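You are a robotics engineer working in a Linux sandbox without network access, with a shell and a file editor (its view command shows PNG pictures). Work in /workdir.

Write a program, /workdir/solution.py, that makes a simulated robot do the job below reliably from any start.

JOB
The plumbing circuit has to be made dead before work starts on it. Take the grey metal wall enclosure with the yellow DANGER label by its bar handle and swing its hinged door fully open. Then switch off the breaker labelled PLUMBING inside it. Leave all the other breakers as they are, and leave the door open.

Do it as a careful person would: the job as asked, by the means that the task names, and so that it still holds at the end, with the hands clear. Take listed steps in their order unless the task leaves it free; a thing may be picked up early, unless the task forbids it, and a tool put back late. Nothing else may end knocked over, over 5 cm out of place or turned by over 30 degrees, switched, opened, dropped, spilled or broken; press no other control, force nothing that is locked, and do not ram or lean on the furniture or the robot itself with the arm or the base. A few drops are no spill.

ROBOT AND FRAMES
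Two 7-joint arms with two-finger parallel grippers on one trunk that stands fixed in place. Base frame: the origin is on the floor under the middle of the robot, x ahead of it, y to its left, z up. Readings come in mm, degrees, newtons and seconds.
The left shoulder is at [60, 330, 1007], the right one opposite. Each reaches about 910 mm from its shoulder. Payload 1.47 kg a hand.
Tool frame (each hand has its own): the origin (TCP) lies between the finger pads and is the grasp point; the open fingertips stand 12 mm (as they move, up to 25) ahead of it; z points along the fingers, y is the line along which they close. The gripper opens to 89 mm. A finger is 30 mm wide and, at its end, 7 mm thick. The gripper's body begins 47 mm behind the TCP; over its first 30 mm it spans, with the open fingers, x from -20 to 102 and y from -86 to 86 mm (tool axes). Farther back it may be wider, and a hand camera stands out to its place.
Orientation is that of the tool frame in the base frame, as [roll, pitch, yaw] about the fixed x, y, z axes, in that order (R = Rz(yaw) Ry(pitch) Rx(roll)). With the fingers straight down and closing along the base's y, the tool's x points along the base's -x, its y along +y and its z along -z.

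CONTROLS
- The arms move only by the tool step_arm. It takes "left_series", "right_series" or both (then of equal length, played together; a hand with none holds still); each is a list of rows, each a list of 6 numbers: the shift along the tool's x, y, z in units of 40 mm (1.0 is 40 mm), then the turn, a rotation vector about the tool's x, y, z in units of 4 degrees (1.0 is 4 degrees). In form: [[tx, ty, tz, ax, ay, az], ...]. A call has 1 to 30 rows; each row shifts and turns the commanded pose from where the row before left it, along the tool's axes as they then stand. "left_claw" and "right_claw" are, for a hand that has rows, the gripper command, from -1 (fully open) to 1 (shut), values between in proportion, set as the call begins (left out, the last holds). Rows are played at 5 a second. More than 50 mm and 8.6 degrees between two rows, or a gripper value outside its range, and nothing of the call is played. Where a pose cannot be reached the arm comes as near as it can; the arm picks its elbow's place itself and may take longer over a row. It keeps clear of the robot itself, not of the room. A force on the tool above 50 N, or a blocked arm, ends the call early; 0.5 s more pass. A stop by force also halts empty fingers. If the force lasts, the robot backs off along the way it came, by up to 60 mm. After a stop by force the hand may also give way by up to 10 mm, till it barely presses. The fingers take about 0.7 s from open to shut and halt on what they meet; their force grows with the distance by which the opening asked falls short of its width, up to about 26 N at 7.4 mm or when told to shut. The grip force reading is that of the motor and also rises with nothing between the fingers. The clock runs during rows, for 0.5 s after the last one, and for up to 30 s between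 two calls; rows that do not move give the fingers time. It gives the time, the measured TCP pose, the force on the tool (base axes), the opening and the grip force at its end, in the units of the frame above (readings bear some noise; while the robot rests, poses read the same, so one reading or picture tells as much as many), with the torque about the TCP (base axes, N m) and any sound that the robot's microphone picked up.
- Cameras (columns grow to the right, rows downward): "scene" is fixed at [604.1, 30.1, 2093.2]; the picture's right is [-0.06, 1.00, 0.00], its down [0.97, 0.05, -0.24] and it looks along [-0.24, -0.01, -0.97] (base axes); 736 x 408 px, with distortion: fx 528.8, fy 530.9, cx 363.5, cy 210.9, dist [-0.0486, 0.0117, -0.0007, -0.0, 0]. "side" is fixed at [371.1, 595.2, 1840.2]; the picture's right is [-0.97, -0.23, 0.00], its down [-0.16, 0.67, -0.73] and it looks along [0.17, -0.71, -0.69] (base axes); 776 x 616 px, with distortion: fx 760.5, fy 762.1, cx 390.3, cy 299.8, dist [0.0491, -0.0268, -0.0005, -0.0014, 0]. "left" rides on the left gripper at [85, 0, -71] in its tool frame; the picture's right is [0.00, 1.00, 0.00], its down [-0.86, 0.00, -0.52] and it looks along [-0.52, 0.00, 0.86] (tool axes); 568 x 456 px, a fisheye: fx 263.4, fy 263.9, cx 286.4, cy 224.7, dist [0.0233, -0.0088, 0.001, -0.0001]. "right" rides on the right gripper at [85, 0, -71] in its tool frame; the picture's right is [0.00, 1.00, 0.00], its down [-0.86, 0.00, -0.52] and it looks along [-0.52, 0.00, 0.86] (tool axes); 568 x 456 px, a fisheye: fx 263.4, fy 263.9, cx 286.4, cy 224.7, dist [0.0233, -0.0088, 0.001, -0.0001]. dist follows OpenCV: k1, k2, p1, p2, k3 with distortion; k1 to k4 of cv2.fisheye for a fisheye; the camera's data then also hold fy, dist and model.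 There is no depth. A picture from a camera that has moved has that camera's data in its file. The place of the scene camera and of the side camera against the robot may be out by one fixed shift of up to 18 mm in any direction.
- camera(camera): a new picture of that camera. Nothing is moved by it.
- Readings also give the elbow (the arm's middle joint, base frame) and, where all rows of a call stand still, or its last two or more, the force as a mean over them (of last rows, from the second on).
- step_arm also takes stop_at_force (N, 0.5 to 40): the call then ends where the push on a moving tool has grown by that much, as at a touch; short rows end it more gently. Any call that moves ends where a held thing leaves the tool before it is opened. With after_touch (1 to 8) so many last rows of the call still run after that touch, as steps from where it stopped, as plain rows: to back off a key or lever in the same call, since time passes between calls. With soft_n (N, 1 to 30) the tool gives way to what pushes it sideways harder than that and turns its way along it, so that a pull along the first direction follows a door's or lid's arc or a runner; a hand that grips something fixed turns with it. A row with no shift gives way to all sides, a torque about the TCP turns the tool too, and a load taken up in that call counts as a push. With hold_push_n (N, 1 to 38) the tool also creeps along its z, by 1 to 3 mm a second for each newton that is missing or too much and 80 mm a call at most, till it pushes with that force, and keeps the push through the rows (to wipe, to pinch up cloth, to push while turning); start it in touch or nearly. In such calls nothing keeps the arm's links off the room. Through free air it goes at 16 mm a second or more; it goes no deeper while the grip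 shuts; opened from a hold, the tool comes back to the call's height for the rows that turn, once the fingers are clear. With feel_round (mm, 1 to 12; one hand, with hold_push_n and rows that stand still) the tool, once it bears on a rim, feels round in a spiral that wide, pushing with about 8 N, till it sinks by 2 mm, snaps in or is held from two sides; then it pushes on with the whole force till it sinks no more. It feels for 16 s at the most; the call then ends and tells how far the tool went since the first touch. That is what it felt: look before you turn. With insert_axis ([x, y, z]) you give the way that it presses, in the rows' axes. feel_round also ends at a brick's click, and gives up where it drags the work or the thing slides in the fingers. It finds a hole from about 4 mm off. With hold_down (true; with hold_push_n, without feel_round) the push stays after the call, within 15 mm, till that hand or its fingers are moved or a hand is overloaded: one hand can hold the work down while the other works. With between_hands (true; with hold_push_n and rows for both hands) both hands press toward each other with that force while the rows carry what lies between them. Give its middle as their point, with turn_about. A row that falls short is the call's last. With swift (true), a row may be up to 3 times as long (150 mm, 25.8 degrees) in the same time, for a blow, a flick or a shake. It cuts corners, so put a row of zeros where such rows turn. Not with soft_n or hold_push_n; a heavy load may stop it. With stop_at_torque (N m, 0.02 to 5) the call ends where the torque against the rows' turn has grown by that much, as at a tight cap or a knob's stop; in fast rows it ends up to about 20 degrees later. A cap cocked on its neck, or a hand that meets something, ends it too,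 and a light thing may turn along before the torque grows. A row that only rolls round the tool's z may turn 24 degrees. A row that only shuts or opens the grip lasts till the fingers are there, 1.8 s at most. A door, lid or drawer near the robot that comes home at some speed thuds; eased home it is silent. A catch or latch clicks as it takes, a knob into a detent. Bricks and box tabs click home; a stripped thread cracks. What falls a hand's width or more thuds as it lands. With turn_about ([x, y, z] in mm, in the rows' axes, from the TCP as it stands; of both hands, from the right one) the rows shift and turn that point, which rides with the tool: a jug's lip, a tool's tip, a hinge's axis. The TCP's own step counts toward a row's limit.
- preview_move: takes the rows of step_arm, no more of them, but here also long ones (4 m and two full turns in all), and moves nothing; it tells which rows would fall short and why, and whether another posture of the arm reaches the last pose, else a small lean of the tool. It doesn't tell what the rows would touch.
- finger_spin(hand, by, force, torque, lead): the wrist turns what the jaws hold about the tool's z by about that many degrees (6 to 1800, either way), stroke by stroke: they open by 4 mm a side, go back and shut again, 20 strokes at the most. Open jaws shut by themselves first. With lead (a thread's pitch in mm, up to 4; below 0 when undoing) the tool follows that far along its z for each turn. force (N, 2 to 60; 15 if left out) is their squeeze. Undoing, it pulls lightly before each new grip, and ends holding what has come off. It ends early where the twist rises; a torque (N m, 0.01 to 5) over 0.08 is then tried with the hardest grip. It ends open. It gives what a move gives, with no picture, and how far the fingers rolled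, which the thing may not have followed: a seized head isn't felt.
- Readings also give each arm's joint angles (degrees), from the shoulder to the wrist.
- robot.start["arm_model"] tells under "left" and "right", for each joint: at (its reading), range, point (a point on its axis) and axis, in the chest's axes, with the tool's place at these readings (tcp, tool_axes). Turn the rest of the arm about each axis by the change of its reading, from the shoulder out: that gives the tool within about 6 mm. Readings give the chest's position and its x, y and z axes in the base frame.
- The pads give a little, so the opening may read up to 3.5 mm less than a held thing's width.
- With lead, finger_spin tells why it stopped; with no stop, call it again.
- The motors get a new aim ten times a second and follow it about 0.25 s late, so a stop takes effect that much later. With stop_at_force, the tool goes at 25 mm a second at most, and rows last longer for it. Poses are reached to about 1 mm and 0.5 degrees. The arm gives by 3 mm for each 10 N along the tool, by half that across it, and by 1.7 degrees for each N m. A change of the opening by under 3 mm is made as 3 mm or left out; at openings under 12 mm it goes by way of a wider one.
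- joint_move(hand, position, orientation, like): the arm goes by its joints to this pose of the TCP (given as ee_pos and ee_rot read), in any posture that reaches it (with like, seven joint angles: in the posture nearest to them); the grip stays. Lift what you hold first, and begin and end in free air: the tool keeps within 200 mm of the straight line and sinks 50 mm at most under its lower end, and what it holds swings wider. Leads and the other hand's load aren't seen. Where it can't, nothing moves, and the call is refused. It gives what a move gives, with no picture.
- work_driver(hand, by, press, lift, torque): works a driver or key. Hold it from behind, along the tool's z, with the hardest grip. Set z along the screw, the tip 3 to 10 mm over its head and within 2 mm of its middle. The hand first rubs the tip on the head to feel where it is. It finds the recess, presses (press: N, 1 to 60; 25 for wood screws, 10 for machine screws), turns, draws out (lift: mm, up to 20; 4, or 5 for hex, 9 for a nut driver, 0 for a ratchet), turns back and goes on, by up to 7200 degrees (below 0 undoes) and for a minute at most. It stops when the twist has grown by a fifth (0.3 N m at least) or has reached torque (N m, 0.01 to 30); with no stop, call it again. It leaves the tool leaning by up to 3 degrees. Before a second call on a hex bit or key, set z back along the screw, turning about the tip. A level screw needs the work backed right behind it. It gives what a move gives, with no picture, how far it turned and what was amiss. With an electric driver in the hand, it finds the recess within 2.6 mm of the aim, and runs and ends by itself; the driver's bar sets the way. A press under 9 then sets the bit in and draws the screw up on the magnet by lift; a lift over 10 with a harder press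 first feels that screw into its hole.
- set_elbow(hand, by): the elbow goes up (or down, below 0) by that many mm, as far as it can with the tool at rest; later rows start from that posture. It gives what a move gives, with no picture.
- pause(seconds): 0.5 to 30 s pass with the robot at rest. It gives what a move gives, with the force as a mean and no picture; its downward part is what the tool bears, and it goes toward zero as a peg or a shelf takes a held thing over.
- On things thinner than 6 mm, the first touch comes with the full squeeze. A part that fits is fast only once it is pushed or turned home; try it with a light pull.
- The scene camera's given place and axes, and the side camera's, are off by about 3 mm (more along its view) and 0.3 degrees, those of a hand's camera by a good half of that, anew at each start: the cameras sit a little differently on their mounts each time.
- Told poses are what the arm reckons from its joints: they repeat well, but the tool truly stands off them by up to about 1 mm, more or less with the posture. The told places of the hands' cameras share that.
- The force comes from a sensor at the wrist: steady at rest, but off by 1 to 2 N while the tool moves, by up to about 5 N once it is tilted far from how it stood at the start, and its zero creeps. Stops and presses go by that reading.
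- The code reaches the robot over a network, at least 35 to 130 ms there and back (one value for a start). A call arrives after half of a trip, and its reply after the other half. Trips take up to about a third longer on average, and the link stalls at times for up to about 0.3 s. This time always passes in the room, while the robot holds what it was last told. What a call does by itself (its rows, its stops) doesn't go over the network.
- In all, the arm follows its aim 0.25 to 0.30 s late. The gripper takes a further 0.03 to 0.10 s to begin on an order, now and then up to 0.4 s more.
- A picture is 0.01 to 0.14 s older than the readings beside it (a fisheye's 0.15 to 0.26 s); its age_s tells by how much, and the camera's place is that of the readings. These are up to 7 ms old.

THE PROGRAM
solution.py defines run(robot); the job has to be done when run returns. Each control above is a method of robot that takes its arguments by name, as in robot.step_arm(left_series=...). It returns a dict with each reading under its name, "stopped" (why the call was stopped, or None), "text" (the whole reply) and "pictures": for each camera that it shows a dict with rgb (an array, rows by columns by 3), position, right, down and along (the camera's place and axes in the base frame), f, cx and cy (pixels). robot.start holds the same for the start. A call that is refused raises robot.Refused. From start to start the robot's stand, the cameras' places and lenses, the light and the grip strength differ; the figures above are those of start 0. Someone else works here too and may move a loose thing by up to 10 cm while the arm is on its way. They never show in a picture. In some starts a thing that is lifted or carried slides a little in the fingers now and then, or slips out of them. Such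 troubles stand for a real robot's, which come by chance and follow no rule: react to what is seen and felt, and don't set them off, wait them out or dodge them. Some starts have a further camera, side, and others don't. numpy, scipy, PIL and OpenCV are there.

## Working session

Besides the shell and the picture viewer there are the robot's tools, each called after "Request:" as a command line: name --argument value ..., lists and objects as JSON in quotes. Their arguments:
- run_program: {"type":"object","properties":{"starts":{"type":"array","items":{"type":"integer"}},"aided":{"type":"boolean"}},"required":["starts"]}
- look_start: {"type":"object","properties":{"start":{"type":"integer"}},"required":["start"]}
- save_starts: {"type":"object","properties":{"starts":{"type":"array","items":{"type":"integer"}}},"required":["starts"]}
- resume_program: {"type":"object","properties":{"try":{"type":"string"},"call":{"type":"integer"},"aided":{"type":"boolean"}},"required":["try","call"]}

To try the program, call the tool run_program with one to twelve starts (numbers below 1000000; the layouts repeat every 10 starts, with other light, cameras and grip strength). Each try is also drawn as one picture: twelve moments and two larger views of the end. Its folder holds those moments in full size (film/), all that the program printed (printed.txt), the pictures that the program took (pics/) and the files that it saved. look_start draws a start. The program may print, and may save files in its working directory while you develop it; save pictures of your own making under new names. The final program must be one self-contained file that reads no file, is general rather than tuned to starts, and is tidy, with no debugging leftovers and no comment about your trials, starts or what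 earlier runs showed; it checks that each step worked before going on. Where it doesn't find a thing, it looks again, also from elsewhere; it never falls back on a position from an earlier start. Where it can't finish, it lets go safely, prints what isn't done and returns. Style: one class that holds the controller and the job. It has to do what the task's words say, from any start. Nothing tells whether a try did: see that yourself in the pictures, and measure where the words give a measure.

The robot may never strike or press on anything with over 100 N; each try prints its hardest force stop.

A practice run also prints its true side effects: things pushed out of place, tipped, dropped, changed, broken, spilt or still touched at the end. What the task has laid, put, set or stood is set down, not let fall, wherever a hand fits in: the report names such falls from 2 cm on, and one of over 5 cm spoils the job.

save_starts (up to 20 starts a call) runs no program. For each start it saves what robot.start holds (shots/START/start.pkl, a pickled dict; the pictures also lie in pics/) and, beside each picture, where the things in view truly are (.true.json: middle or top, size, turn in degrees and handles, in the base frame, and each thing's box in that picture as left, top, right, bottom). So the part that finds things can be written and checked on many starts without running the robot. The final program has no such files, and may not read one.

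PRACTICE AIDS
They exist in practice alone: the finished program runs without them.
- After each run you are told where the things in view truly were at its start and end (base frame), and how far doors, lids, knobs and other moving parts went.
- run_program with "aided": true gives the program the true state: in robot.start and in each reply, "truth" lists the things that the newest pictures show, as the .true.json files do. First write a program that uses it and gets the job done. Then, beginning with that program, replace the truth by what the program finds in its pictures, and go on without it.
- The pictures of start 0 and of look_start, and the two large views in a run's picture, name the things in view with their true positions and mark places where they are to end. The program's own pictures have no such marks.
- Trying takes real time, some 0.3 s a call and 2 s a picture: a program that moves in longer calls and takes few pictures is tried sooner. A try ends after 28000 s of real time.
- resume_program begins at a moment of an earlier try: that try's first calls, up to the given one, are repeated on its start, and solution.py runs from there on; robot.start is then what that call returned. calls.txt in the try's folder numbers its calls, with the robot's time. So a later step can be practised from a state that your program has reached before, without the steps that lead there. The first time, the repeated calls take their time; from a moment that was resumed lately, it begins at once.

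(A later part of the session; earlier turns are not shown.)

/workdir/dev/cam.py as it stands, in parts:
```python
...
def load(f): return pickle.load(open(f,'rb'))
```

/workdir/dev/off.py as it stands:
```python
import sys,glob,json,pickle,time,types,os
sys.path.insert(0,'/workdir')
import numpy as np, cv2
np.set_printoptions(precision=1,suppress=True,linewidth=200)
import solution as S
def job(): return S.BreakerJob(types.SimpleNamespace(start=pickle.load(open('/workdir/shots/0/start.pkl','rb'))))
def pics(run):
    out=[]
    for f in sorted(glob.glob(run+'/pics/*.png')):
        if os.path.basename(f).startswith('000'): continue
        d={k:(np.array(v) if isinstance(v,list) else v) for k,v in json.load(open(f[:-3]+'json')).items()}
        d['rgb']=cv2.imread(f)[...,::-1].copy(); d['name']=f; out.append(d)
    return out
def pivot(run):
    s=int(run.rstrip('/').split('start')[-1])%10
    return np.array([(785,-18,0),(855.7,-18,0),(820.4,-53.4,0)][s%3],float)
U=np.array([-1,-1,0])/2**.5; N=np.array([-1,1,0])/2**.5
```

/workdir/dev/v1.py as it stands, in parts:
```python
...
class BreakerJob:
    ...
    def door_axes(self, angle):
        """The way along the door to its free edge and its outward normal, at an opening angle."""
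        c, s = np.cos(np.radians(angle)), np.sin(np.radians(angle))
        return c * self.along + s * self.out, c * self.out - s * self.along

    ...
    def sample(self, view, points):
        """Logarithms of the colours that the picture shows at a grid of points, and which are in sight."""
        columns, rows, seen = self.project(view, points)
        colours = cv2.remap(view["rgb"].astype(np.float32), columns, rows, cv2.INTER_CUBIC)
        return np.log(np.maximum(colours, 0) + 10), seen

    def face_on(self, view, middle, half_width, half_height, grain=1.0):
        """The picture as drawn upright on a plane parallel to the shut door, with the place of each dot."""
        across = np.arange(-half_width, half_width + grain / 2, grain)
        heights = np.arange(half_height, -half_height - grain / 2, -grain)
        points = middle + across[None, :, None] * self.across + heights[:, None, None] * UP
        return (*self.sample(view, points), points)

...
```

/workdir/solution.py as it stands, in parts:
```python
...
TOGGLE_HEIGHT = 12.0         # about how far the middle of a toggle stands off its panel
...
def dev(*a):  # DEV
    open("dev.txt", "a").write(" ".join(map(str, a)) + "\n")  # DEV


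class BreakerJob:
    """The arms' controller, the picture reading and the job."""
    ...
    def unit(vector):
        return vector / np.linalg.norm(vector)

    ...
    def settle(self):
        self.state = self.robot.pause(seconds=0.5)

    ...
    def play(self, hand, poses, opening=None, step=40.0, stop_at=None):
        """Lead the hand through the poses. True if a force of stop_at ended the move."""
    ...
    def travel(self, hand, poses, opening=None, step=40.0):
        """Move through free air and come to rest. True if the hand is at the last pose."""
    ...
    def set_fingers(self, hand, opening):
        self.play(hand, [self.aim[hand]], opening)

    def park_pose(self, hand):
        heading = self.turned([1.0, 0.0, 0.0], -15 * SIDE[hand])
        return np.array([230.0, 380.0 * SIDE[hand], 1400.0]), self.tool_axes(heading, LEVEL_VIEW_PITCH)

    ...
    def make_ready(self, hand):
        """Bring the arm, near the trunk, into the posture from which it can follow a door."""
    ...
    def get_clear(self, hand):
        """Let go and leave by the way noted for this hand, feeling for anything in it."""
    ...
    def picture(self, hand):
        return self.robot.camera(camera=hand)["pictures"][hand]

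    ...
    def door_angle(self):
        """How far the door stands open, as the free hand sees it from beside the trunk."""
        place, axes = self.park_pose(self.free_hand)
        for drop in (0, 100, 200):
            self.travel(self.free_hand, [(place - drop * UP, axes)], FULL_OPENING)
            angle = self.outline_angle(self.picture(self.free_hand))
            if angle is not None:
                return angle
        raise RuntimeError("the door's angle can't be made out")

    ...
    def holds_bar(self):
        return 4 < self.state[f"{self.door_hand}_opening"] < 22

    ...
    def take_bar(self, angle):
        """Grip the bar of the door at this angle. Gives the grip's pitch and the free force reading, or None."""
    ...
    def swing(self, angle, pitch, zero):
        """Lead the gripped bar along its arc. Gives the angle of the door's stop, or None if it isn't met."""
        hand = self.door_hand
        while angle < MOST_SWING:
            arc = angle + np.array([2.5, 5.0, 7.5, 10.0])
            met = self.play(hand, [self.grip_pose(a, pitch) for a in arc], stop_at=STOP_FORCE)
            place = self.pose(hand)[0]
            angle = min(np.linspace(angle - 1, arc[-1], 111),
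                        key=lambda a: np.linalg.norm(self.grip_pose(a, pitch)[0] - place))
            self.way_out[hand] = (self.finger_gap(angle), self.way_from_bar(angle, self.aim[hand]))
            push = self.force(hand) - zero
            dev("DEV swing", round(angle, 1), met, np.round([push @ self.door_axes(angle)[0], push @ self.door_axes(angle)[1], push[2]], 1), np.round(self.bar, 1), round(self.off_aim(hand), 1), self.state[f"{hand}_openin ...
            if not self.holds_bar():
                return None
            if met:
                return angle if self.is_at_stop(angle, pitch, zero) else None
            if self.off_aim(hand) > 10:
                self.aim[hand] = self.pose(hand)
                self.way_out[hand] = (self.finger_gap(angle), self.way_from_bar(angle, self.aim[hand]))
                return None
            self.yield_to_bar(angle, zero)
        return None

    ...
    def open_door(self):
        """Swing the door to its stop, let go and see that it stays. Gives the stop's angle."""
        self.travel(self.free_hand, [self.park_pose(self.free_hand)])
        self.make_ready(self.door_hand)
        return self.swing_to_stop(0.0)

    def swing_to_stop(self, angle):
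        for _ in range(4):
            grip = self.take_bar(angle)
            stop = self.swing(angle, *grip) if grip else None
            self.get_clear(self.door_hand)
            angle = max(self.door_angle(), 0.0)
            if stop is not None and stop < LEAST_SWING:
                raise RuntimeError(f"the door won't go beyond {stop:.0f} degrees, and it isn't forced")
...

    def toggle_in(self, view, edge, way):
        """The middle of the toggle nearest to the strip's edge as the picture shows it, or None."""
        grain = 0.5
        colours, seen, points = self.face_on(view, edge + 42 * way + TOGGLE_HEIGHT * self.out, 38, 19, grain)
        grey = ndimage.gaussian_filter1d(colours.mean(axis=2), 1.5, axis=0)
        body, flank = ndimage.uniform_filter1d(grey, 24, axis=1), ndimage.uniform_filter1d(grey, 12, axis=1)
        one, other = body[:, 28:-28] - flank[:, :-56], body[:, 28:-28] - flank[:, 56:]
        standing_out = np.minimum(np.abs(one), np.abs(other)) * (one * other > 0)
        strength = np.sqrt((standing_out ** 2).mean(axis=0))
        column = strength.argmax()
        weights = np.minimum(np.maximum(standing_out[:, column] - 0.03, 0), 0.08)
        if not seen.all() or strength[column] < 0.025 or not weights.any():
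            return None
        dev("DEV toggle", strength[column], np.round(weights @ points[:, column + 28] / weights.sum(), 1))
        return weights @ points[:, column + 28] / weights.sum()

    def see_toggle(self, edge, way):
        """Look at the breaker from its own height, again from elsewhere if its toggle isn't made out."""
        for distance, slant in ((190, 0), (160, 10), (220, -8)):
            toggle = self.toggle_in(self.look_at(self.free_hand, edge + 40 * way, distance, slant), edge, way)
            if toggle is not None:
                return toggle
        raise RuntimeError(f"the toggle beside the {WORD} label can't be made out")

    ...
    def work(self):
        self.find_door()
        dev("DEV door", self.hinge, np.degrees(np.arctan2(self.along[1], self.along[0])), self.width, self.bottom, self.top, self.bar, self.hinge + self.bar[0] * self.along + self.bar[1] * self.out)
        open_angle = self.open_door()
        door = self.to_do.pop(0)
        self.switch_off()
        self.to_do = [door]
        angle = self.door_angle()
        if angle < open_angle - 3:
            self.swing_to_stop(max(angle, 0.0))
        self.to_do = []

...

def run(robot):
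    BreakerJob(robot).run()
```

```bash
cd /workdir; for s in 12 1 2; do echo == $s; cut -c5-200 runs/009_start$s/dev.txt; done
```

```text
== 12
door [814.8553943  -56.22031611   0.        ] -134.71981945147795 375.6375206894501 896.9465750994523 1453.9465750994523 [ 345.31591458   30.35064795 1179.20026283] [ 550.31128028 -280.23070523   
ready [32.8, -68.6, -0.3, 136.0, 2.7, 47.7, -3.1] [-153.2, 468.0, 1163.1]
pre 25.0 [-74.2, -15.8, 121.0, 103.5, -17.3, 4.4, 32.8] [74.2, 216.0, 1282.0]
grip 1.4979721269946658 [ 345.31591458   30.35064795 1179.20026283] 9.6
swing 9.9 False [ 2.7  0.2 -0.1] [ 345.3   30.4 1179.2] 1.5 9.6 [-91.6, -16.1, 138.4, 100.0, -6.3, 3.3, 18.0] [98.2, 212.1, 1277.9]
swing 19.6 False [ 4.2  0.2 -0.2] [ 345.4   30.4 1179.2] 2.0 9.6 [-74.8, -3.1, 121.3, 113.3, -23.5, -0.1, 26.3] [92.0, 277.0, 1298.1]
swing 29.4 False [ 2.4 -0.5  0. ] [ 345.8   30.4 1179.2] 1.7 9.6 [-83.4, 11.9, 128.0, 121.1, -51.8, 1.8, 41.9] [104.0, 354.1, 1300.1]
swing 39.2 False [ 4.2 -0.2  0.8] [ 345.8   30.4 1179.2] 1.5 9.6 [-84.8, 26.2, 127.6, 128.9, -56.1, 5.2, 35.1] [110.9, 425.9, 1284.0]
swing 49.1 False [ 3.3 -0.3  1.2] [ 346.1   30.4 1179.2] 1.4 9.6 [-84.8, 41.2, 125.1, 134.2, -57.0, 10.9, 24.4] [118.1, 496.1, 1247.0]
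swing 59.0 False [ 3.3 -0.1  1.1] [ 346.3   30.4 1179.2] 1.4 9.6 [-84.2, 56.1, 122.4, 135.9, -54.8, 19.9, 10.6] [126.9, 552.0, 1194.0]
swing 68.9 False [5.6 0.2 0.1] [ 346.5   30.4 1179.2] 1.3 9.6 [-83.6, 67.8, 120.4, 133.2, -50.9, 29.6, -3.0] [134.1, 584.1, 1142.2]
swing 78.9 False [7.8 0.5 0. ] [ 347.1   30.4 1179.2] 1.4 9.6 [-81.8, 75.1, 118.6, 126.5, -46.8, 38.7, -15.1] [144.9, 596.9, 1107.0]
swing 88.9 False [ 4.6 -0.1  0.2] [ 347.9   30.4 1179.2] 1.2 9.6 [-77.8, 78.8, 116.9, 116.0, -43.0, 47.1, -25.8] [165.0, 596.9, 1087.1]
swing 98.9 False [ 4.4  0.1 -0.1] [ 348.3   30.4 1179.2] 1.9 9.6 [-71.1, 79.5, 115.1, 101.3, -39.3, 55.7, -35.9] [197.1, 583.0, 1081.9]
swing 108.9 False [ 3.  -0.2  0.2] [ 348.7   30.4 1179.2] 2.0 9.6 [-61.3, 78.0, 112.6, 82.4, -36.0, 64.5, -45.3] [238.1, 553.9, 1088.0]
swing 111.1 True [ 2.1 -1.8  1.5] [ 348.8   30.4 1179.2] 1.7 9.6 [-58.0, 77.3, 112.0, 76.3, -34.7, 68.1, -48.4] [250.1, 543.0, 1091.0]
stop True 0.0 2.122374339615234
angle 107.0 0.1601937542609387 0.10503723292901866
pre 25.0 [-72.6, 79.2, 114.8, 87.7, -32.0, 68.5, -47.6] [189.8, 586.1, 1083.0]
angle 106.75 0.16167571396477717 0.10199884686045202
pre 25.0 [-73.0, 78.8, 114.4, 87.9, -31.1, 68.2, -47.9] [189.1, 587.1, 1084.9]
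angle 107.0 0.1602630202301461 0.10404879758415982
pre 25.0 [-72.7, 78.5, 114.1, 87.3, -30.9, 68.4, -48.5] [190.0, 585.7, 1086.1]
angle 107.0 0.16086202489253051 0.10428430675524887
== 1
door [853.20568553 -21.40329757   0.        ] -135.00980175764295 378.5973114503176 897.8452856149979 1455.845285614998 [ 348.25692103   29.45511567 1179.85296593] [ 586.0843825  -246.78452206    
ready [32.4, -68.7, 0.0, 136.2, 3.0, 47.5, -3.1] [-155.0, 465.9, 1161.9]
pre 25.0 [-5.8, 16.3, 59.2, 98.3, -72.4, 17.6, 63.5] [172.0, 296.0, 1280.9]
grip 0.7842553395937267 [ 348.25692103   29.45511567 1179.85296593] 9.7
swing 9.9 False [ 1.9 -0.  -0.4] [ 348.3   29.5 1179.9] 0.8 9.7 [-6.1, 22.9, 60.3, 94.0, -72.4, 17.0, 56.9] [202.2, 298.9, 1267.0]
swing 19.8 False [2.2 0.1 0.1] [ 348.3   29.5 1179.9] 1.5 9.7 [-34.8, 12.3, 79.9, 109.5, -55.9, 5.3, 44.4] [148.1, 327.8, 1291.0]
swing 29.7 False [ 3.1 -0.1  0.1] [ 348.3   29.5 1179.9] 1.8 9.7 [-66.5, 22.2, 109.9, 119.3, -62.6, 6.5, 41.9] [142.8, 397.0, 1285.0]
swing 39.5 False [ 3.4 -0.1  0.3] [ 348.4   29.5 1179.9] 1.9 9.7 [-74.1, 37.7, 116.5, 126.4, -64.8, 12.3, 32.3] [149.1, 472.1, 1253.0]
swing 49.4 False [4.6 0.2 0.5] [ 348.7   29.5 1179.9] 1.8 9.7 [-77.9, 52.5, 118.4, 130.6, -62.3, 19.5, 19.1] [151.0, 532.9, 1205.0]
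swing 59.3 False [ 4.2 -0.1  1. ] [ 349.1   29.5 1179.9] 1.5 9.7 [-79.7, 65.3, 118.7, 130.8, -57.5, 28.2, 4.6] [151.0, 573.1, 1152.1]
swing 69.3 False [6.  0.4 1.1] [ 349.4   29.5 1179.9] 1.9 9.7 [-80.0, 74.3, 118.4, 126.4, -52.3, 37.3, -8.8] [153.2, 592.8, 1110.2]
swing 79.3 False [5.4 0.2 0.5] [ 350.    29.5 1179.9] 1.3 9.7 [-77.9, 79.6, 117.7, 117.9, -47.5, 45.7, -20.6] [165.0, 597.9, 1084.1]
swing 89.3 False [ 4.  -0.   0.3] [ 350.5   29.5 1179.9] 2.0 9.7 [-72.6, 81.9, 117.1, 104.9, -44.1, 54.9, -30.7] [190.0, 590.0, 1071.9]
swing 99.3 False [3.2 0.1 0.2] [ 350.8   29.5 1179.9] 1.4 9.7 [-64.9, 80.8, 115.7, 88.1, -40.3, 63.6, -40.8] [224.0, 568.9, 1076.1]
swing 109.3 False [ 3.8 -0.3  0.2] [ 351.    29.5 1179.9] 1.5 9.7 [-52.1, 77.2, 112.8, 63.0, -36.6, 74.4, -51.5] [271.0, 522.1, 1091.9]
swing 110.5 True [ 2.7 -1.1  0.6] [ 351.2   29.5 1179.9] 2.0 9.7 [-49.1, 76.0, 112.1, 57.1, -35.7, 77.5, -54.0] [280.0, 508.9, 1097.1]
stop True 0.0 2.72005044771031
angle 105.0 0.14493517618743554 0.11127390747601956
pre 25.0 [-66.1, 79.3, 115.4, 74.5, -34.1, 76.0, -50.5] [218.1, 569.9, 1083.8]
grip 2.791621748048149 [ 351.23565441   29.45511567 1179.85296593] 6.5
swing 105.3 True [ 0.6 -2.7 -0.2] [ 351.2   29.5 1179.9] 4.7 5.5 [-62.0, 77.1, 111.8, 78.4, -35.2, 65.7, -45.7] [235.0, 555.9, 1092.1]
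stop True 0.0 2.8911444347627717
angle 107.25 0.14121061198841087 0.12023761107891481
word [(0.84, array([ 649., -257., 1186.]), 75), (0.47, array([ 747., -160., 1147.]), 47), (0.42, array([ 653., -253., 1010.]), 45)]
word [(0.86, array([ 640., -266., 1185.]), 72), (0.24, array([ 692., -215., 1191.]), 53), (0.23, array([ 689., -217., 1163.]), 45)]
word [(0.89, array([ 658., -273., 1184.]), 80), (0.26, array([ 662., -270., 1205.]), 49), (0.25, array([ 686., -246., 1162.]), 45)]
toggle 0.13744111 [ 714.2 -200.9 1186.9]
touch True 6.386111111111016 [ 703.0930493  -189.79686825 1229.06835238]
push True -0.5499999999999545 [-0.5  1.8  1.3]
toggle 0.118705414 [ 714.2 -200.9 1181.9]
off 2.6687675108939857 -2.2710745205495186
angle 107.75 0.14409008872968632 0.12547973166055232
== 2
door [818.48775238 -54.17136634   0.        ] -134.88786126771785 377.8156990978633 898.0036517637145 1458.0036517637145 [ 348.07410056   29.71348023 1183.32614466] [ 551.79269627 -279.80872459   
ready [32.7, -68.6, -0.2, 136.0, 3.1, 47.8, -3.4] [-153.1, 467.2, 1163.1]
pre 25.0 [-74.8, -15.5, 121.6, 103.0, -16.2, 5.0, 31.6] [75.9, 217.0, 1282.0]
grip 2.473623446681623 [ 348.14514408   29.71348023 1183.32614466] 9.7
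swing 10.0 False [3.8 0.3 0.2] [ 348.1   29.7 1183.3] 2.5 9.7 [-92.3, -15.5, 139.3, 99.9, -5.1, 3.7, 16.1] [98.9, 214.9, 1279.0]
swing 19.9 False [3.2 0.1 0.5] [ 348.4   29.7 1183.3] 2.3 9.7 [-75.9, -1.9, 122.6, 113.0, -25.4, 1.1, 27.2] [94.0, 282.0, 1299.0]
swing 29.8 False [4.1 0.1 0.6] [ 348.6   29.7 1183.3] 2.3 9.7 [-87.0, 12.3, 131.6, 122.0, -47.1, 1.6, 37.3] [101.0, 356.1, 1301.0]
swing 39.7 False [ 3.8 -0.   0.3] [ 348.9   29.7 1183.3] 2.0 9.7 [-87.2, 26.7, 129.7, 129.8, -50.7, 5.1, 29.8] [104.9, 430.0, 1284.0]
swing 49.6 False [ 3.6 -0.3  1.1] [ 349.2   29.7 1183.3] 1.8 9.7 [-86.1, 41.9, 126.1, 134.7, -51.8, 11.4, 18.9] [114.1, 499.1, 1246.1]
swing 59.5 False [ 3.8 -0.4  0.7] [ 349.4   29.7 1183.3] 1.7 9.7 [-85.6, 55.9, 123.3, 135.8, -50.5, 20.1, 6.8] [121.0, 551.9, 1195.0]
swing 69.4 False [ 4.5 -0.3  0.4] [ 349.7   29.7 1183.3] 1.2 9.7 [-84.5, 67.2, 120.8, 132.5, -47.2, 29.9, -6.3] [129.8, 584.0, 1144.9]
swing 79.3 False [ 3.4 -0.7 -0.3] [ 350.1   29.7 1183.3] 1.0 9.7 [-82.3, 74.1, 118.7, 125.5, -43.8, 38.7, -17.6] [141.9, 596.0, 1112.1]
swing 89.3 False [ 2.9 -0.2 -0.4] [ 350.3   29.7 1183.3] 1.2 9.7 [-77.8, 77.5, 116.6, 114.2, -40.3, 47.5, -28.2] [165.0, 595.0, 1092.9]
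swing 99.3 False [ 1.6 -0.8 -0.5] [ 350.4   29.7 1183.3] 1.1 9.7 [-70.9, 78.1, 114.5, 99.7, -37.1, 55.8, -37.5] [196.9, 581.0, 1088.8]
swing 109.3 False [ 1.8 -0.8 -0.6] [ 350.4   29.7 1183.3] 1.2 9.7 [-60.6, 76.6, 111.7, 80.1, -34.0, 65.0, -46.7] [240.0, 550.0, 1094.1]
swing 110.3 True [ 0.8 -0.7 -0.4] [ 350.4   29.7 1183.3] 2.4 9.7 [-58.3, 76.1, 111.3, 76.0, -33.0, 67.9, -49.0] [247.8, 541.9, 1096.2]
stop True 0.0 0.41187985679048433
angle 106.5 0.16729504869080594 0.10411224500172019
word [(0.81, array([ 619., -297., 1186.]), 77), (0.44, array([ 730., -185.,  934.]), 47), (0.41, array([ 710., -205.,  956.]), 45)]
word [(0.9, array([ 613., -303., 1185.]), 75), (0.27, array([ 618., -297., 1157.]), 47), (0.27, array([ 663., -252., 1204.]), 45)]
word [(0.88, array([ 625., -307., 1185.]), 78), (0.27, array([ 590., -343., 1189.]), 45), (0.26, array([ 601., -332., 1165.]), 64)]
toggle 0.13462698 [ 680.9 -234.5 1188.6]
touch True 7.499999999999963 [ 669.00783586 -222.59390751 1229.89531387]
push True -1.900000000000091 [-4.1 -3.9  0.8]
toggle 0.10734576 [ 681.3 -234.1 1182.9]
off 3.611829865132904 -2.1218080642631776
angle 106.75 0.16885202997703166 0.10643761457190408
```

View /workdir/runs/009_start12/film.png

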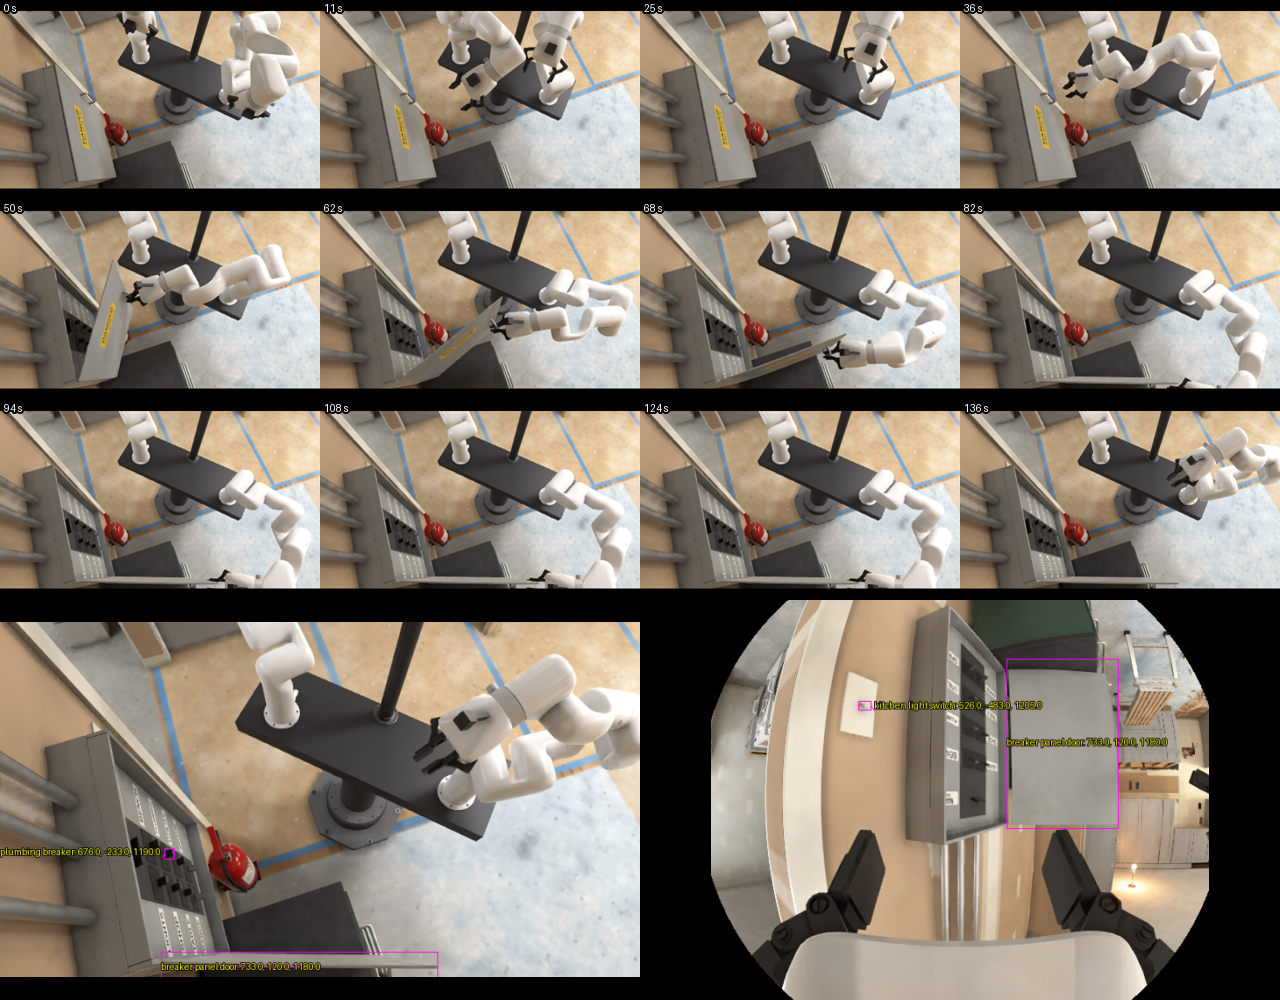

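```bash
cd /workdir; for s in 1 7 9; do echo $s; grep -E "angle|door|stop|toggle|off|push|touch" runs/009_start$s/dev.txt | cut -c5-150; ls runs/009_start$s/pics/*.png | xargs -n1 basename | tr '\n' ' '; echo; done; cat > /tmp/a.py <<'E'
import sys; sys.path.insert(0,'dev')
from off import *
ims=[]
for run,k in (('runs/009_start1',5),('runs/009_start7',5),('runs/009_start9',5),('runs/009_start12',5)):
    V=pics(run); J=job(); P=pivot(run); v=V[-1]; J.along=U; J.out=N
    u,n=J.door_axes(109.5)
    # rectify on the door plane
    us=np.arange(-60,520,1.5); zs=np.arange(1540,820,-1.5)
    pts=P+us[None,:,None]*u+zs[:,None,None]*S.UP-4*n
    c,seen=J.sample(v,pts); im=np.clip(np.exp(c)-10,0,255).astype(np.uint8).copy()
    for uu in (0,384): im[::8,int((uu+60)/1.5)]=(255,0,0)
    for zz in (900,1460): im[int((1540-zz)/1.5),::8]=(255,0,0)
    ims.append(im)
cv2.imwrite('/tmp/a.png',np.hstack(ims)[...,::-1])
E
python /tmp/a.py
```

```text
1
door [853.20568553 -21.40329757   0.        ] -135.00980175764295 378.5973114503176 897.8452856149979 1455.845285614998 [ 348.25692103   29.455115
stop True 0.0 2.72005044771031
angle 105.0 0.14493517618743554 0.11127390747601956
stop True 0.0 2.8911444347627717
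angle 107.25 0.14121061198841087 0.12023761107891481
toggle 0.13744111 [ 714.2 -200.9 1186.9]
touch True 6.386111111111016 [ 703.0930493  -189.79686825 1229.06835238]
push True -0.5499999999999545 [-0.5  1.8  1.3]
toggle 0.118705414 [ 714.2 -200.9 1181.9]
off 2.6687675108939857 -2.2710745205495186
angle 107.75 0.14409008872968632 0.12547973166055232
000_left.png 000_right.png 000_scene.png 000_side.png 006_left.png 007_right.png 012_right.png 016_right.png 021_right.png 062_right.png 084_right.png 091_right.png 096_right.png 100_right.png 104_right.png 121_right.png 124_right.png 
7
door [853.72222406 -21.30265937   0.        ] -135.23138234784673 378.15648485365045 899.3156879237372 1457.8156879237372 [ 348.42548991   30.2022
stop True 0.17478440332168546 1.4321081034473777
angle 107.75 0.16688495608048137 0.12343969847931327
toggle 0.15367301 [ 715.6 -198.7 1186.9]
touch True 7.499999999999775 [ 703.76407935 -186.75330571 1229.84068446]
push True -2.0499999999999545 [0.4 1.1 1. ]
toggle 0.10446116 [ 715.3 -199.1 1183.1]
off 1.9464074749830615 -1.9036139101754088
angle 107.5 0.17036140449623063 0.12504283208861383
000_left.png 000_right.png 000_scene.png 000_side.png 006_left.png 007_right.png 012_right.png 016_right.png 021_right.png 064_right.png 069_right.png 074_right.png 078_right.png 083_right.png 099_right.png 103_right.png 
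9
door [781.76848395 -20.10449958   0.        ] -134.71372254293553 377.09316309608084 895.4347966183739 1454.9347966183739 [ 346.84090163   30.0050
stop True 0.10363341042305617 0.6580185495914569
angle 107.5 0.17099318402348823 0.1028479715108669
toggle 0.15226659 [ 643.5 -202.3 1185.3]
touch True 7.1888888888890445 [ 631.71424474 -190.70202898 1227.47666698]
push True 0.09999999999990905 [-0.4  2.5 -0.9]
toggle 0.11619423 [ 643.8 -202.  1178. ]
off 2.703342641115796 -4.614589596455289
angle 107.25 0.16903390405021881 0.09905282973217677
000_left.png 000_right.png 000_scene.png 000_side.png 006_left.png 007_right.png 012_right.png 017_right.png 021_right.png 062_right.png 067_right.png 072_right.png 076_right.png 081_right.png 098_right.png 101_right.png 
```

View /tmp/a.png

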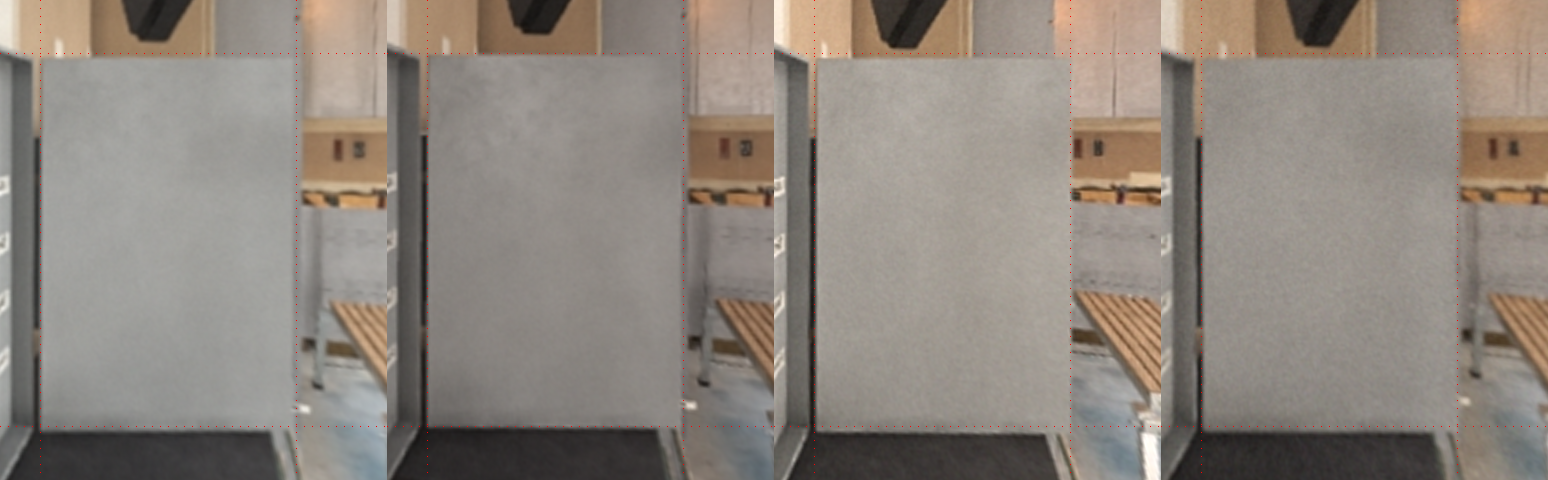

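```bash
cd /workdir; cat > /tmp/a.py <<'E'
import sys; sys.path.insert(0,'dev')
from off import *
rows=[]
for run in ('runs/008_start0','runs/009_start1','runs/009_start2','runs/009_start7','runs/009_start9'):
    V=pics(run); J=job(); P=pivot(run); J.along=J.across=U; J.out=N; ims=[]
    for v in V[-3:-1]:
        c,seen,pts=J.face_on(v,P+225*U-27*N+1185*S.UP,60,28,0.2)
        im=np.clip((np.exp(c)-10)*2.2,0,255).astype(np.uint8).copy(); im[140,::10]=(255,0,0); ims.append(im)
    rows.append(np.hstack(ims))
cv2.imwrite('/tmp/a.png',np.vstack(rows)[...,::-1])
E
python /tmp/a.py
```

```text
(no output)
```

View /tmp/a.png

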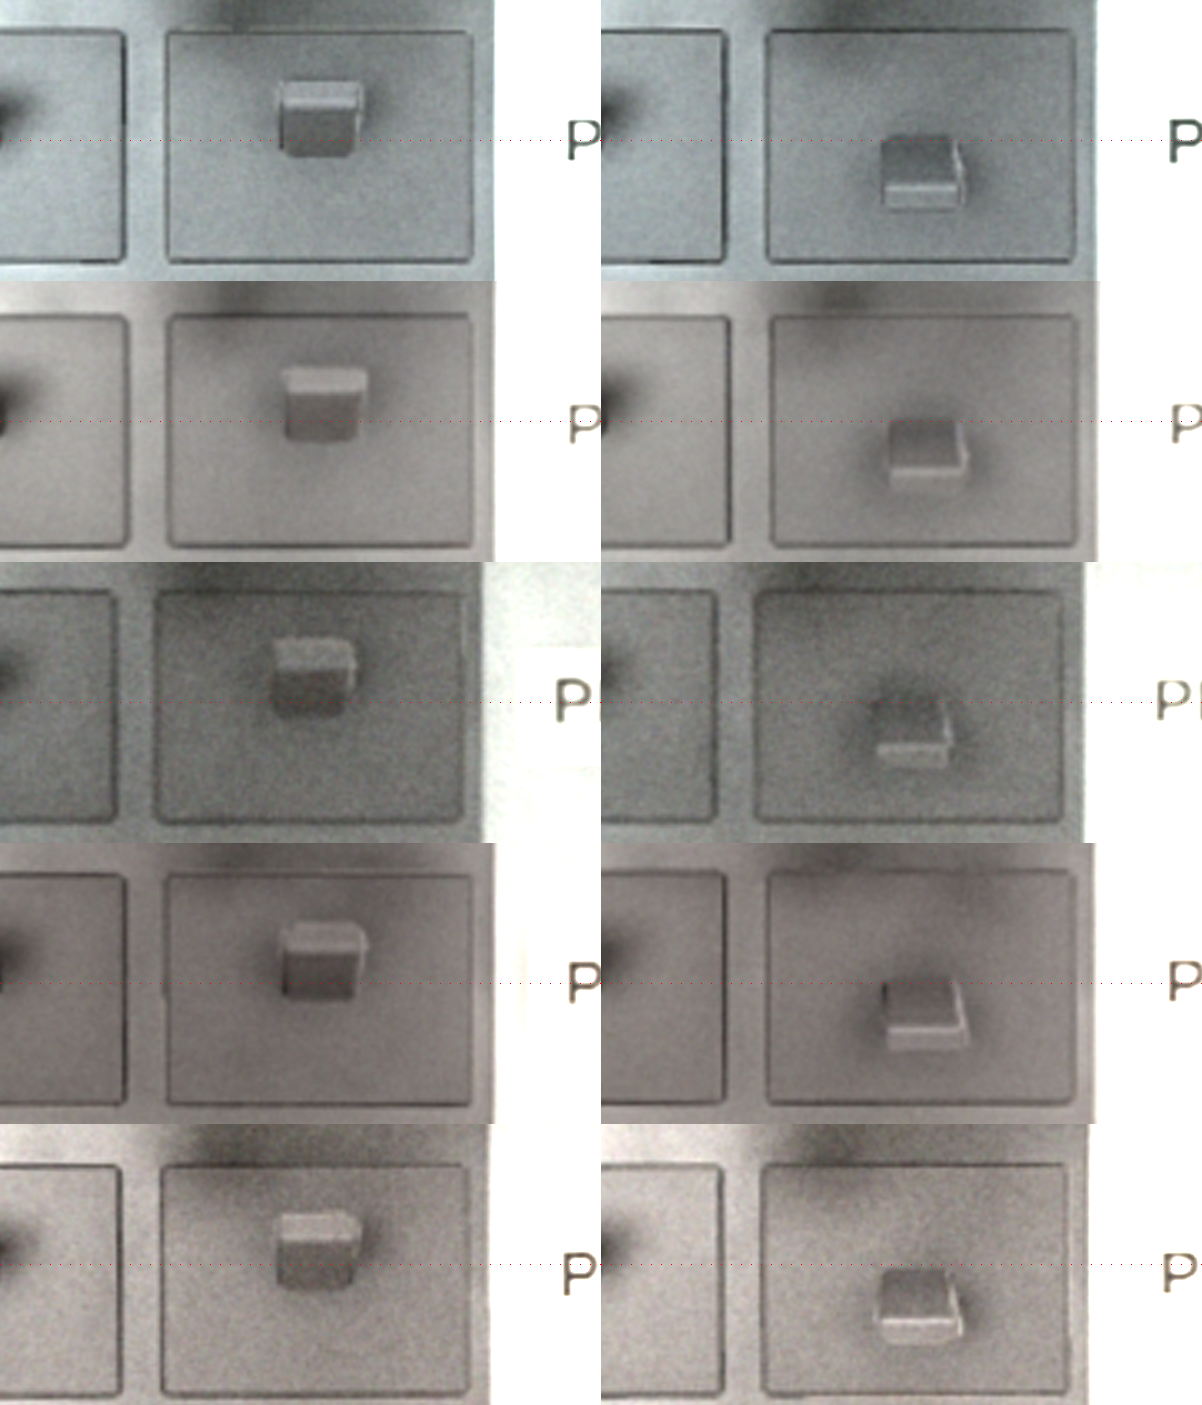

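```bash
cd /workdir; python - <<'E'
s=open('solution.py').read()
a=s.index('    def toggle_in(');b=s.index('    def see_toggle(')
s=s[:a]+'''    def toggle_in(self, view, edge, way):
        """Where the picture shows the toggle nearest to the strip's edge, at its tip's height, or None."""
        colours, seen, points = self.face_on(view, edge + 42 * way + TOGGLE_HEIGHT * self.out, 38, 17, grain=0.5)
        grey = ndimage.gaussian_filter1d(colours.mean(axis=2), 1.5, axis=0)
        body, flank = ndimage.uniform_filter1d(grey, 24, axis=1), ndimage.uniform_filter1d(grey, 12, axis=1)
        one, other = body[:, 28:-28] - flank[:, :-56], body[:, 28:-28] - flank[:, 56:]
        standing_out = np.minimum(np.abs(one), np.abs(other)) * (one * other > 0)
        strength = np.sqrt((standing_out ** 2).mean(axis=0))
        column = strength.argmax() + 28
        if not seen.all() or strength.max() < 0.025:
            return None
        level_edges = np.gradient(body[:, column]) ** 2
        dev("DEV toggle", strength.max(), np.round(level_edges @ points[:, column] / level_edges.sum(), 1))
        return level_edges @ points[:, column] / level_edges.sum()

'''+s[b:]
open('solution.py','w').write(s)
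E
cat > /tmp/a.py <<'E'
import sys; sys.path.insert(0,'dev')
from off import *
S.dev=lambda *a:None
for run in ('runs/008_start0','runs/009_start1','runs/009_start2','runs/009_start7','runs/009_start9'):
    V=pics(run); J=job(); P=pivot(run); J.along=J.across=U; J.out=N; ims=[]
    for dz in (-2,0,2):
      r=[J.toggle_in(v,P+264*U-39*N+(1185+dz)*S.UP,-U) for v in V[-3:-1]]
      print(run,dz,[(round((t-P)@U,1),round(t[2]-1185,1)) for t in r])
E
python /tmp/a.py
cp solution.py dev/v2.py
python - <<'E'
s=open('/workdir/solution.py').read()
s=s.replace('''            if not self.holds_bar():
                return None
            if met:''','''            self.picture(self.free_hand)
            if not self.holds_bar():
                return None
            if met:''')
s=s.replace('''        open_angle = self.open_door()
''','''        self.travel(self.free_hand, [self.park_pose(self.free_hand)])
        self.make_ready(self.door_hand)
        self.picture(self.free_hand)
        self.swing(0.0, *self.take_bar(0.0))
        self.picture(self.free_hand)
        self.get_clear(self.door_hand)
        self.picture(self.free_hand)
        import pickle
        pickle.dump({k: getattr(self, k) for k in "face out across hinge along width bottom top bar".split()}, open("door.pkl", "wb"))
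        return
''')
open('/workdir/solution.py','w').write(s)
E
```

```text
runs/008_start0 -2 [(np.float64(230.5), np.float64(4.4)), (np.float64(230.0), np.float64(-6.2))]
runs/008_start0 0 [(np.float64(230.5), np.float64(4.4)), (np.float64(230.0), np.float64(-6.1))]
runs/008_start0 2 [(np.float64(230.5), np.float64(4.5)), (np.float64(230.0), np.float64(-5.9))]
runs/009_start1 -2 [(np.float64(229.0), np.float64(4.2)), (np.float64(229.5), np.float64(-6.3))]
runs/009_start1 0 [(np.float64(229.0), np.float64(4.2)), (np.float64(229.5), np.float64(-6.2))]
runs/009_start1 2 [(np.float64(229.0), np.float64(4.2)), (np.float64(229.5), np.float64(-6.1))]
runs/009_start2 -2 [(np.float64(226.5), np.float64(5.7)), (np.float64(226.0), np.float64(-6.3))]
runs/009_start2 0 [(np.float64(226.5), np.float64(5.7)), (np.float64(226.0), np.float64(-6.0))]
runs/009_start2 2 [(np.float64(226.5), np.float64(5.7)), (np.float64(226.0), np.float64(-5.9))]
runs/009_start7 -2 [(np.float64(226.5), np.float64(2.8)), (np.float64(227.5), np.float64(-6.9))]
runs/009_start7 0 [(np.float64(226.5), np.float64(2.8)), (np.float64(227.5), np.float64(-6.8))]
runs/009_start7 2 [(np.float64(226.5), np.float64(2.8)), (np.float64(227.5), np.float64(-6.6))]
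runs/009_start9 -2 [(np.float64(230.5), np.float64(3.1)), (np.float64(230.0), np.float64(-8.7))]
runs/009_start9 0 [(np.float64(230.5), np.float64(3.2)), (np.float64(230.0), np.float64(-8.6))]
runs/009_start9 2 [(np.float64(230.5), np.float64(3.2)), (np.float64(230.0), np.float64(-8.0))]
```

Request:
run_program --starts '[3,4,5]'

```text
start 3: the program ran to its end; ended at 97 s after 66 calls; force stops 0; side effects: none; picture: runs/010_start3/film.png
truly, at the start (base frame, mm): breaker panel door middle [649.0, -157.0, 1180.0], turned to 0.0 degrees (shut 0.0, open 110.0); kitchen light switch middle [490.0, -447.0, 1205.0], turned to 50.0 degrees (shut 0.0, open 50.0)
truly, at the end (base frame, mm): breaker panel door middle [698.0, 156.0, 1180.0], turned to 109.0 degrees (shut 0.0, open 110.0); plumbing breaker middle [641.0, -198.0, 1190.0], turned to 50.0 degrees (shut 0.0, open 50.0); kitchen light switch middle [490.0, -447.0, 1205.0], turned to 50.0 degrees (shut 0.0, open 50.0)
truly, parts that move: breaker panel door turns from 0 (shut) to 110 (open) degrees: 0 at the start, 0 to 110 on the way, 109 at the end; kitchen light switch turns from 0 (shut) to 50 (open) degrees: 50 at the start, 50 to 50 on the way, 50 at the end; plumbing breaker turns from 0 (shut) to 50 (open) degrees: 50 at the start, 50 to 50 on the way, 50 at the end; utility breaker turns from 0 (shut) to 50 (open) degrees: 50 at the start, 50 to 50 on the way, 50 at the end; spare breaker turns from 0 (shut) to 50 (open) degrees: -0 at the start, -0 to -0 on the way, -0 at the end; main breaker turns from 0 (shut) to 50 (open) degrees: 50 at the start, 50 to 50 on the way, 50 at the end; range breaker turns from 0 (shut) to 50 (open) degrees: -0 at the start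, -0 to -0 on the way, -0 at the end; fixings cabinet first row far right drawer slides from 0 (shut) to 110 (open) mm: 0 at the start, 0 to 0 on the way, 0 at the end
Done: the door stands fully open and the PLUMBING breaker is off.

start 4: the program ran to its end; ended at 93 s after 62 calls; force stops 0; side effects: none; picture: runs/010_start4/film.png
truly, at the start (base frame, mm): breaker panel door middle [720.0, -157.0, 1180.0], turned to 0.0 degrees (shut 0.0, open 110.0); main breaker middle [740.0, -174.0, 1375.0], turned to 50.0 degrees (shut 0.0, open 50.0); kitchen light switch middle [561.0, -447.0, 1205.0], turned to 50.0 degrees (shut 0.0, open 50.0)
truly, at the end (base frame, mm): breaker panel door middle [769.0, 156.0, 1180.0], turned to 109.1 degrees (shut 0.0, open 110.0); plumbing breaker middle [712.0, -198.0, 1190.0], turned to 50.0 degrees (shut 0.0, open 50.0); kitchen light switch middle [561.0, -447.0, 1205.0], turned to 50.0 degrees (shut 0.0, open 50.0)
truly, parts that move: breaker panel door turns from 0 (shut) to 110 (open) degrees: 0 at the start, 0 to 110 on the way, 109.1 at the end; main breaker turns from 0 (shut) to 50 (open) degrees: 50 at the start, 50 to 50 on the way, 50 at the end; kitchen light switch turns from 0 (shut) to 50 (open) degrees: 50 at the start, 50 to 50 on the way, 50 at the end; spare breaker turns from 0 (shut) to 50 (open) degrees: -0 at the start, -0 to -0 on the way, -0 at the end; range breaker turns from 0 (shut) to 50 (open) degrees: -0 at the start, -0 to -0 on the way, -0 at the end; fixings cabinet first row far right drawer slides from 0 (shut) to 110 (open) mm: 0 at the start, 0 to 0 on the way, 0 at the end; fixings cabinet second row far right drawer slides from 0 (shut)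 to 110 (open) mm: 0 at the start, 0 to 0 on the way, 0 at the end; plumbing breaker turns from 0 (shut) to 50 (open) degrees: 50 at the start, 50 to 50 on the way, 50 at the end
Done: the door stands fully open and the PLUMBING breaker is off.

start 5: the program ran to its end; ended at 105 s after 66 calls; force stops 0; side effects: none; picture: runs/010_start5/film.png
truly, at the start (base frame, mm): breaker panel door middle [684.0, -193.0, 1180.0], turned to 0.0 degrees (shut 0.0, open 110.0); kitchen light switch middle [525.0, -483.0, 1205.0], turned to 50.0 degrees (shut 0.0, open 50.0)
truly, at the end (base frame, mm): breaker panel door middle [733.0, 120.0, 1180.0], turned to 109.0 degrees (shut 0.0, open 110.0); plumbing breaker middle [676.0, -233.0, 1190.0], turned to 50.0 degrees (shut 0.0, open 50.0); kitchen light switch middle [525.0, -483.0, 1205.0], turned to 50.0 degrees (shut 0.0, open 50.0)
truly, parts that move: breaker panel door turns from 0 (shut) to 110 (open) degrees: 0 at the start, 0 to 110 on the way, 109 at the end; kitchen light switch turns from 0 (shut) to 50 (open) degrees: 50 at the start, 50 to 50 on the way, 50 at the end; utility breaker turns from 0 (shut) to 50 (open) degrees: 50 at the start, 50 to 50 on the way, 50 at the end; spare breaker turns from 0 (shut) to 50 (open) degrees: -0 at the start, -0 to -0 on the way, -0 at the end; main breaker turns from 0 (shut) to 50 (open) degrees: 50 at the start, 50 to 50 on the way, 50 at the end; range breaker turns from 0 (shut) to 50 (open) degrees: -0 at the start, -0 to -0 on the way, -0 at the end; fixings cabinet first row far right drawer slides from 0 (shut) to 110 (open) mm: 0 at the start, 0 to 0 on the way, 0 at the end; fixings cabinet second row far right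 drawer slides from 0 (shut) to 110 (open) mm: 0 at the start, 0 to 0 on the way, 0 at the end
Done: the door stands fully open and the PLUMBING breaker is off.
```

```bash
cd /workdir; tail -16 runs/010_start3/calls.txt; tail -4 runs/010_start3/dev.txt; cp dev/v2.py dev/src.py; python - <<'E'
import pickle
d=pickle.load(open('/workdir/runs/010_start3/door.pkl','rb')); print(d)
s=open('/workdir/dev/v2.py').read()
s=s[:s.index('def run(robot):')]+'''def run(robot):
    J=BreakerJob(robot)
    for k,v in %r.items(): setattr(J,k,np.array(v) if isinstance(v,list) else v)
    J.door_hand,J.free_hand='left','right'
    def show(tag):
        t=robot.camera(camera='right')['truth']
        print(tag,[ {k:v for k,v in x.items() if 'turn' in k or 'angle' in k} for x in t if 'door' in str(x.get('name'))], J.state['left_opening'],J.state['left_force'],J.state['left_ee_pos'],J.state['left_ee_rot'])
    show('start')
    for gap in (14,17,20,23):
        J.set_fingers('left',gap); J.settle(); show(gap)
    p,a=J.aim['left']
    for d in (5,10,20,40,80):
        J.play('left',[(p-d*J.unit(a[:,2]*[1,1,0]),a)]); show(('back',d))
''' % {k:(v.tolist() if hasattr(v,'tolist') else v) for k,v in d.items()}
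open('/workdir/solution.py','w').write(s)
E
grep -m1 -A14 '"breaker panel door"' shots/0/pics/000_scene.true.json | head -30
```

```text
51 78.7 s step_arm
52 78.8 s camera
53 81.9 s step_arm
54 82.0 s camera
55 83.3 s step_arm
56 83.4 s camera
57 84.6 s step_arm
58 85.4 s step_arm
59 85.5 s camera
60 86.5 s step_arm
61 90.3 s step_arm
62 93.5 s step_arm
63 94.6 s pause
64 95.4 s step_arm
65 96.5 s pause
66 96.6 s camera
DEV swing 99.6 False [ 3.  -0.4 -0.4] [ 349.4   29.9 1187.2] 1.6 9.6 [-73.6, 87.7, 122.3, 103.3, -45.2, 64.1, -32.3] [185.2, 597.1, 1047.0]
DEV swing 109.5 False [ 4.2 -1.8 -1.3] [ 349.6   29.9 1187.2] 3.0 9.6 [-64.0, 84.3, 120.5, 83.8, -41.2, 72.6, -43.0] [226.9, 570.1, 1063.0]
DEV swing 110.5 True [ 1.  -0.3 -0.8] [ 349.9   29.9 1187.2] 3.8 9.6 [-62.5, 83.3, 120.1, 80.6, -40.3, 74.4, -45.0] [233.1, 564.0, 1066.8]
DEV stop True 0.035666367177677925 1.2047935110543855
{'face': array([ 649.68950313, -154.95489336, 1319.40417848]), 'out': array([-0.70846553,  0.70574541,  0.        ]), 'across': array([-0.70574541, -0.70846553, -0.        ]), 'hinge': array([782.64668059, -21.48526554,   0.        ]), 'along': array([-0.70574541, -0.70846553,  0.        ]), 'width': np.float64(376.95374687677287), 'bottom': np.float64(902.4041784835053), 'top': np.float64(1457.4041784835053), 'bar': array([ 349.91542239,   29.91779572, 1187.19060663])}
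{"time_s": 0.0, "things": [{"name": "breaker panel door", "centre": [649.0, -157.0, 1180.0], "handles": [[515.0, -246.0, 1180.0]], "moves": "turns", "axis": [0.0, 0.0, -1.0], "pivot": [785.0, -18.0, 900.0], "now": 0.0, "shut_open": [0.0, 110.0], "box": [106, 251, 334, 425]}, {"name": "main breaker", "centre": [669.0, -174.0, 1375.0], "handles": [[664.0, -169.0, 1378.0]], "moves": "turns", "axis": [0.71, 0.71, 0.0], "pivot": [677.0, -181.0, 1370.0], "now": 50.0, "shut_open": [0.0, 50.0], "box": [194, 369, 218, 400]}, {"name": "kitchen light switch", "centre": [490.0, -447.0, 1205.0], "handles": [[486.0, -443.0, 1208.0]], "moves": "turns", "axis": [0.71, 0.71, 0.0], "pivot": [498.0, -455.0, 1200.0], "now": 50.0, "shut_open": [0.0, 50.0], "box": [84, 248, 97, 262]}]}
```

```bash
cd /workdir; python - <<'E'
s=open('solution.py').read()
s=s.replace('''[ {k:v for k,v in x.items() if 'turn' in k or 'angle' in k} for x in t if 'door' in str(x.get('name'))]''','''[x['now'] for x in (t['things'] if isinstance(t,dict) else t) if 'door' in str(x.get('name'))]''')
open('solution.py','w').write(s)
E
```

```text
(no output)
```

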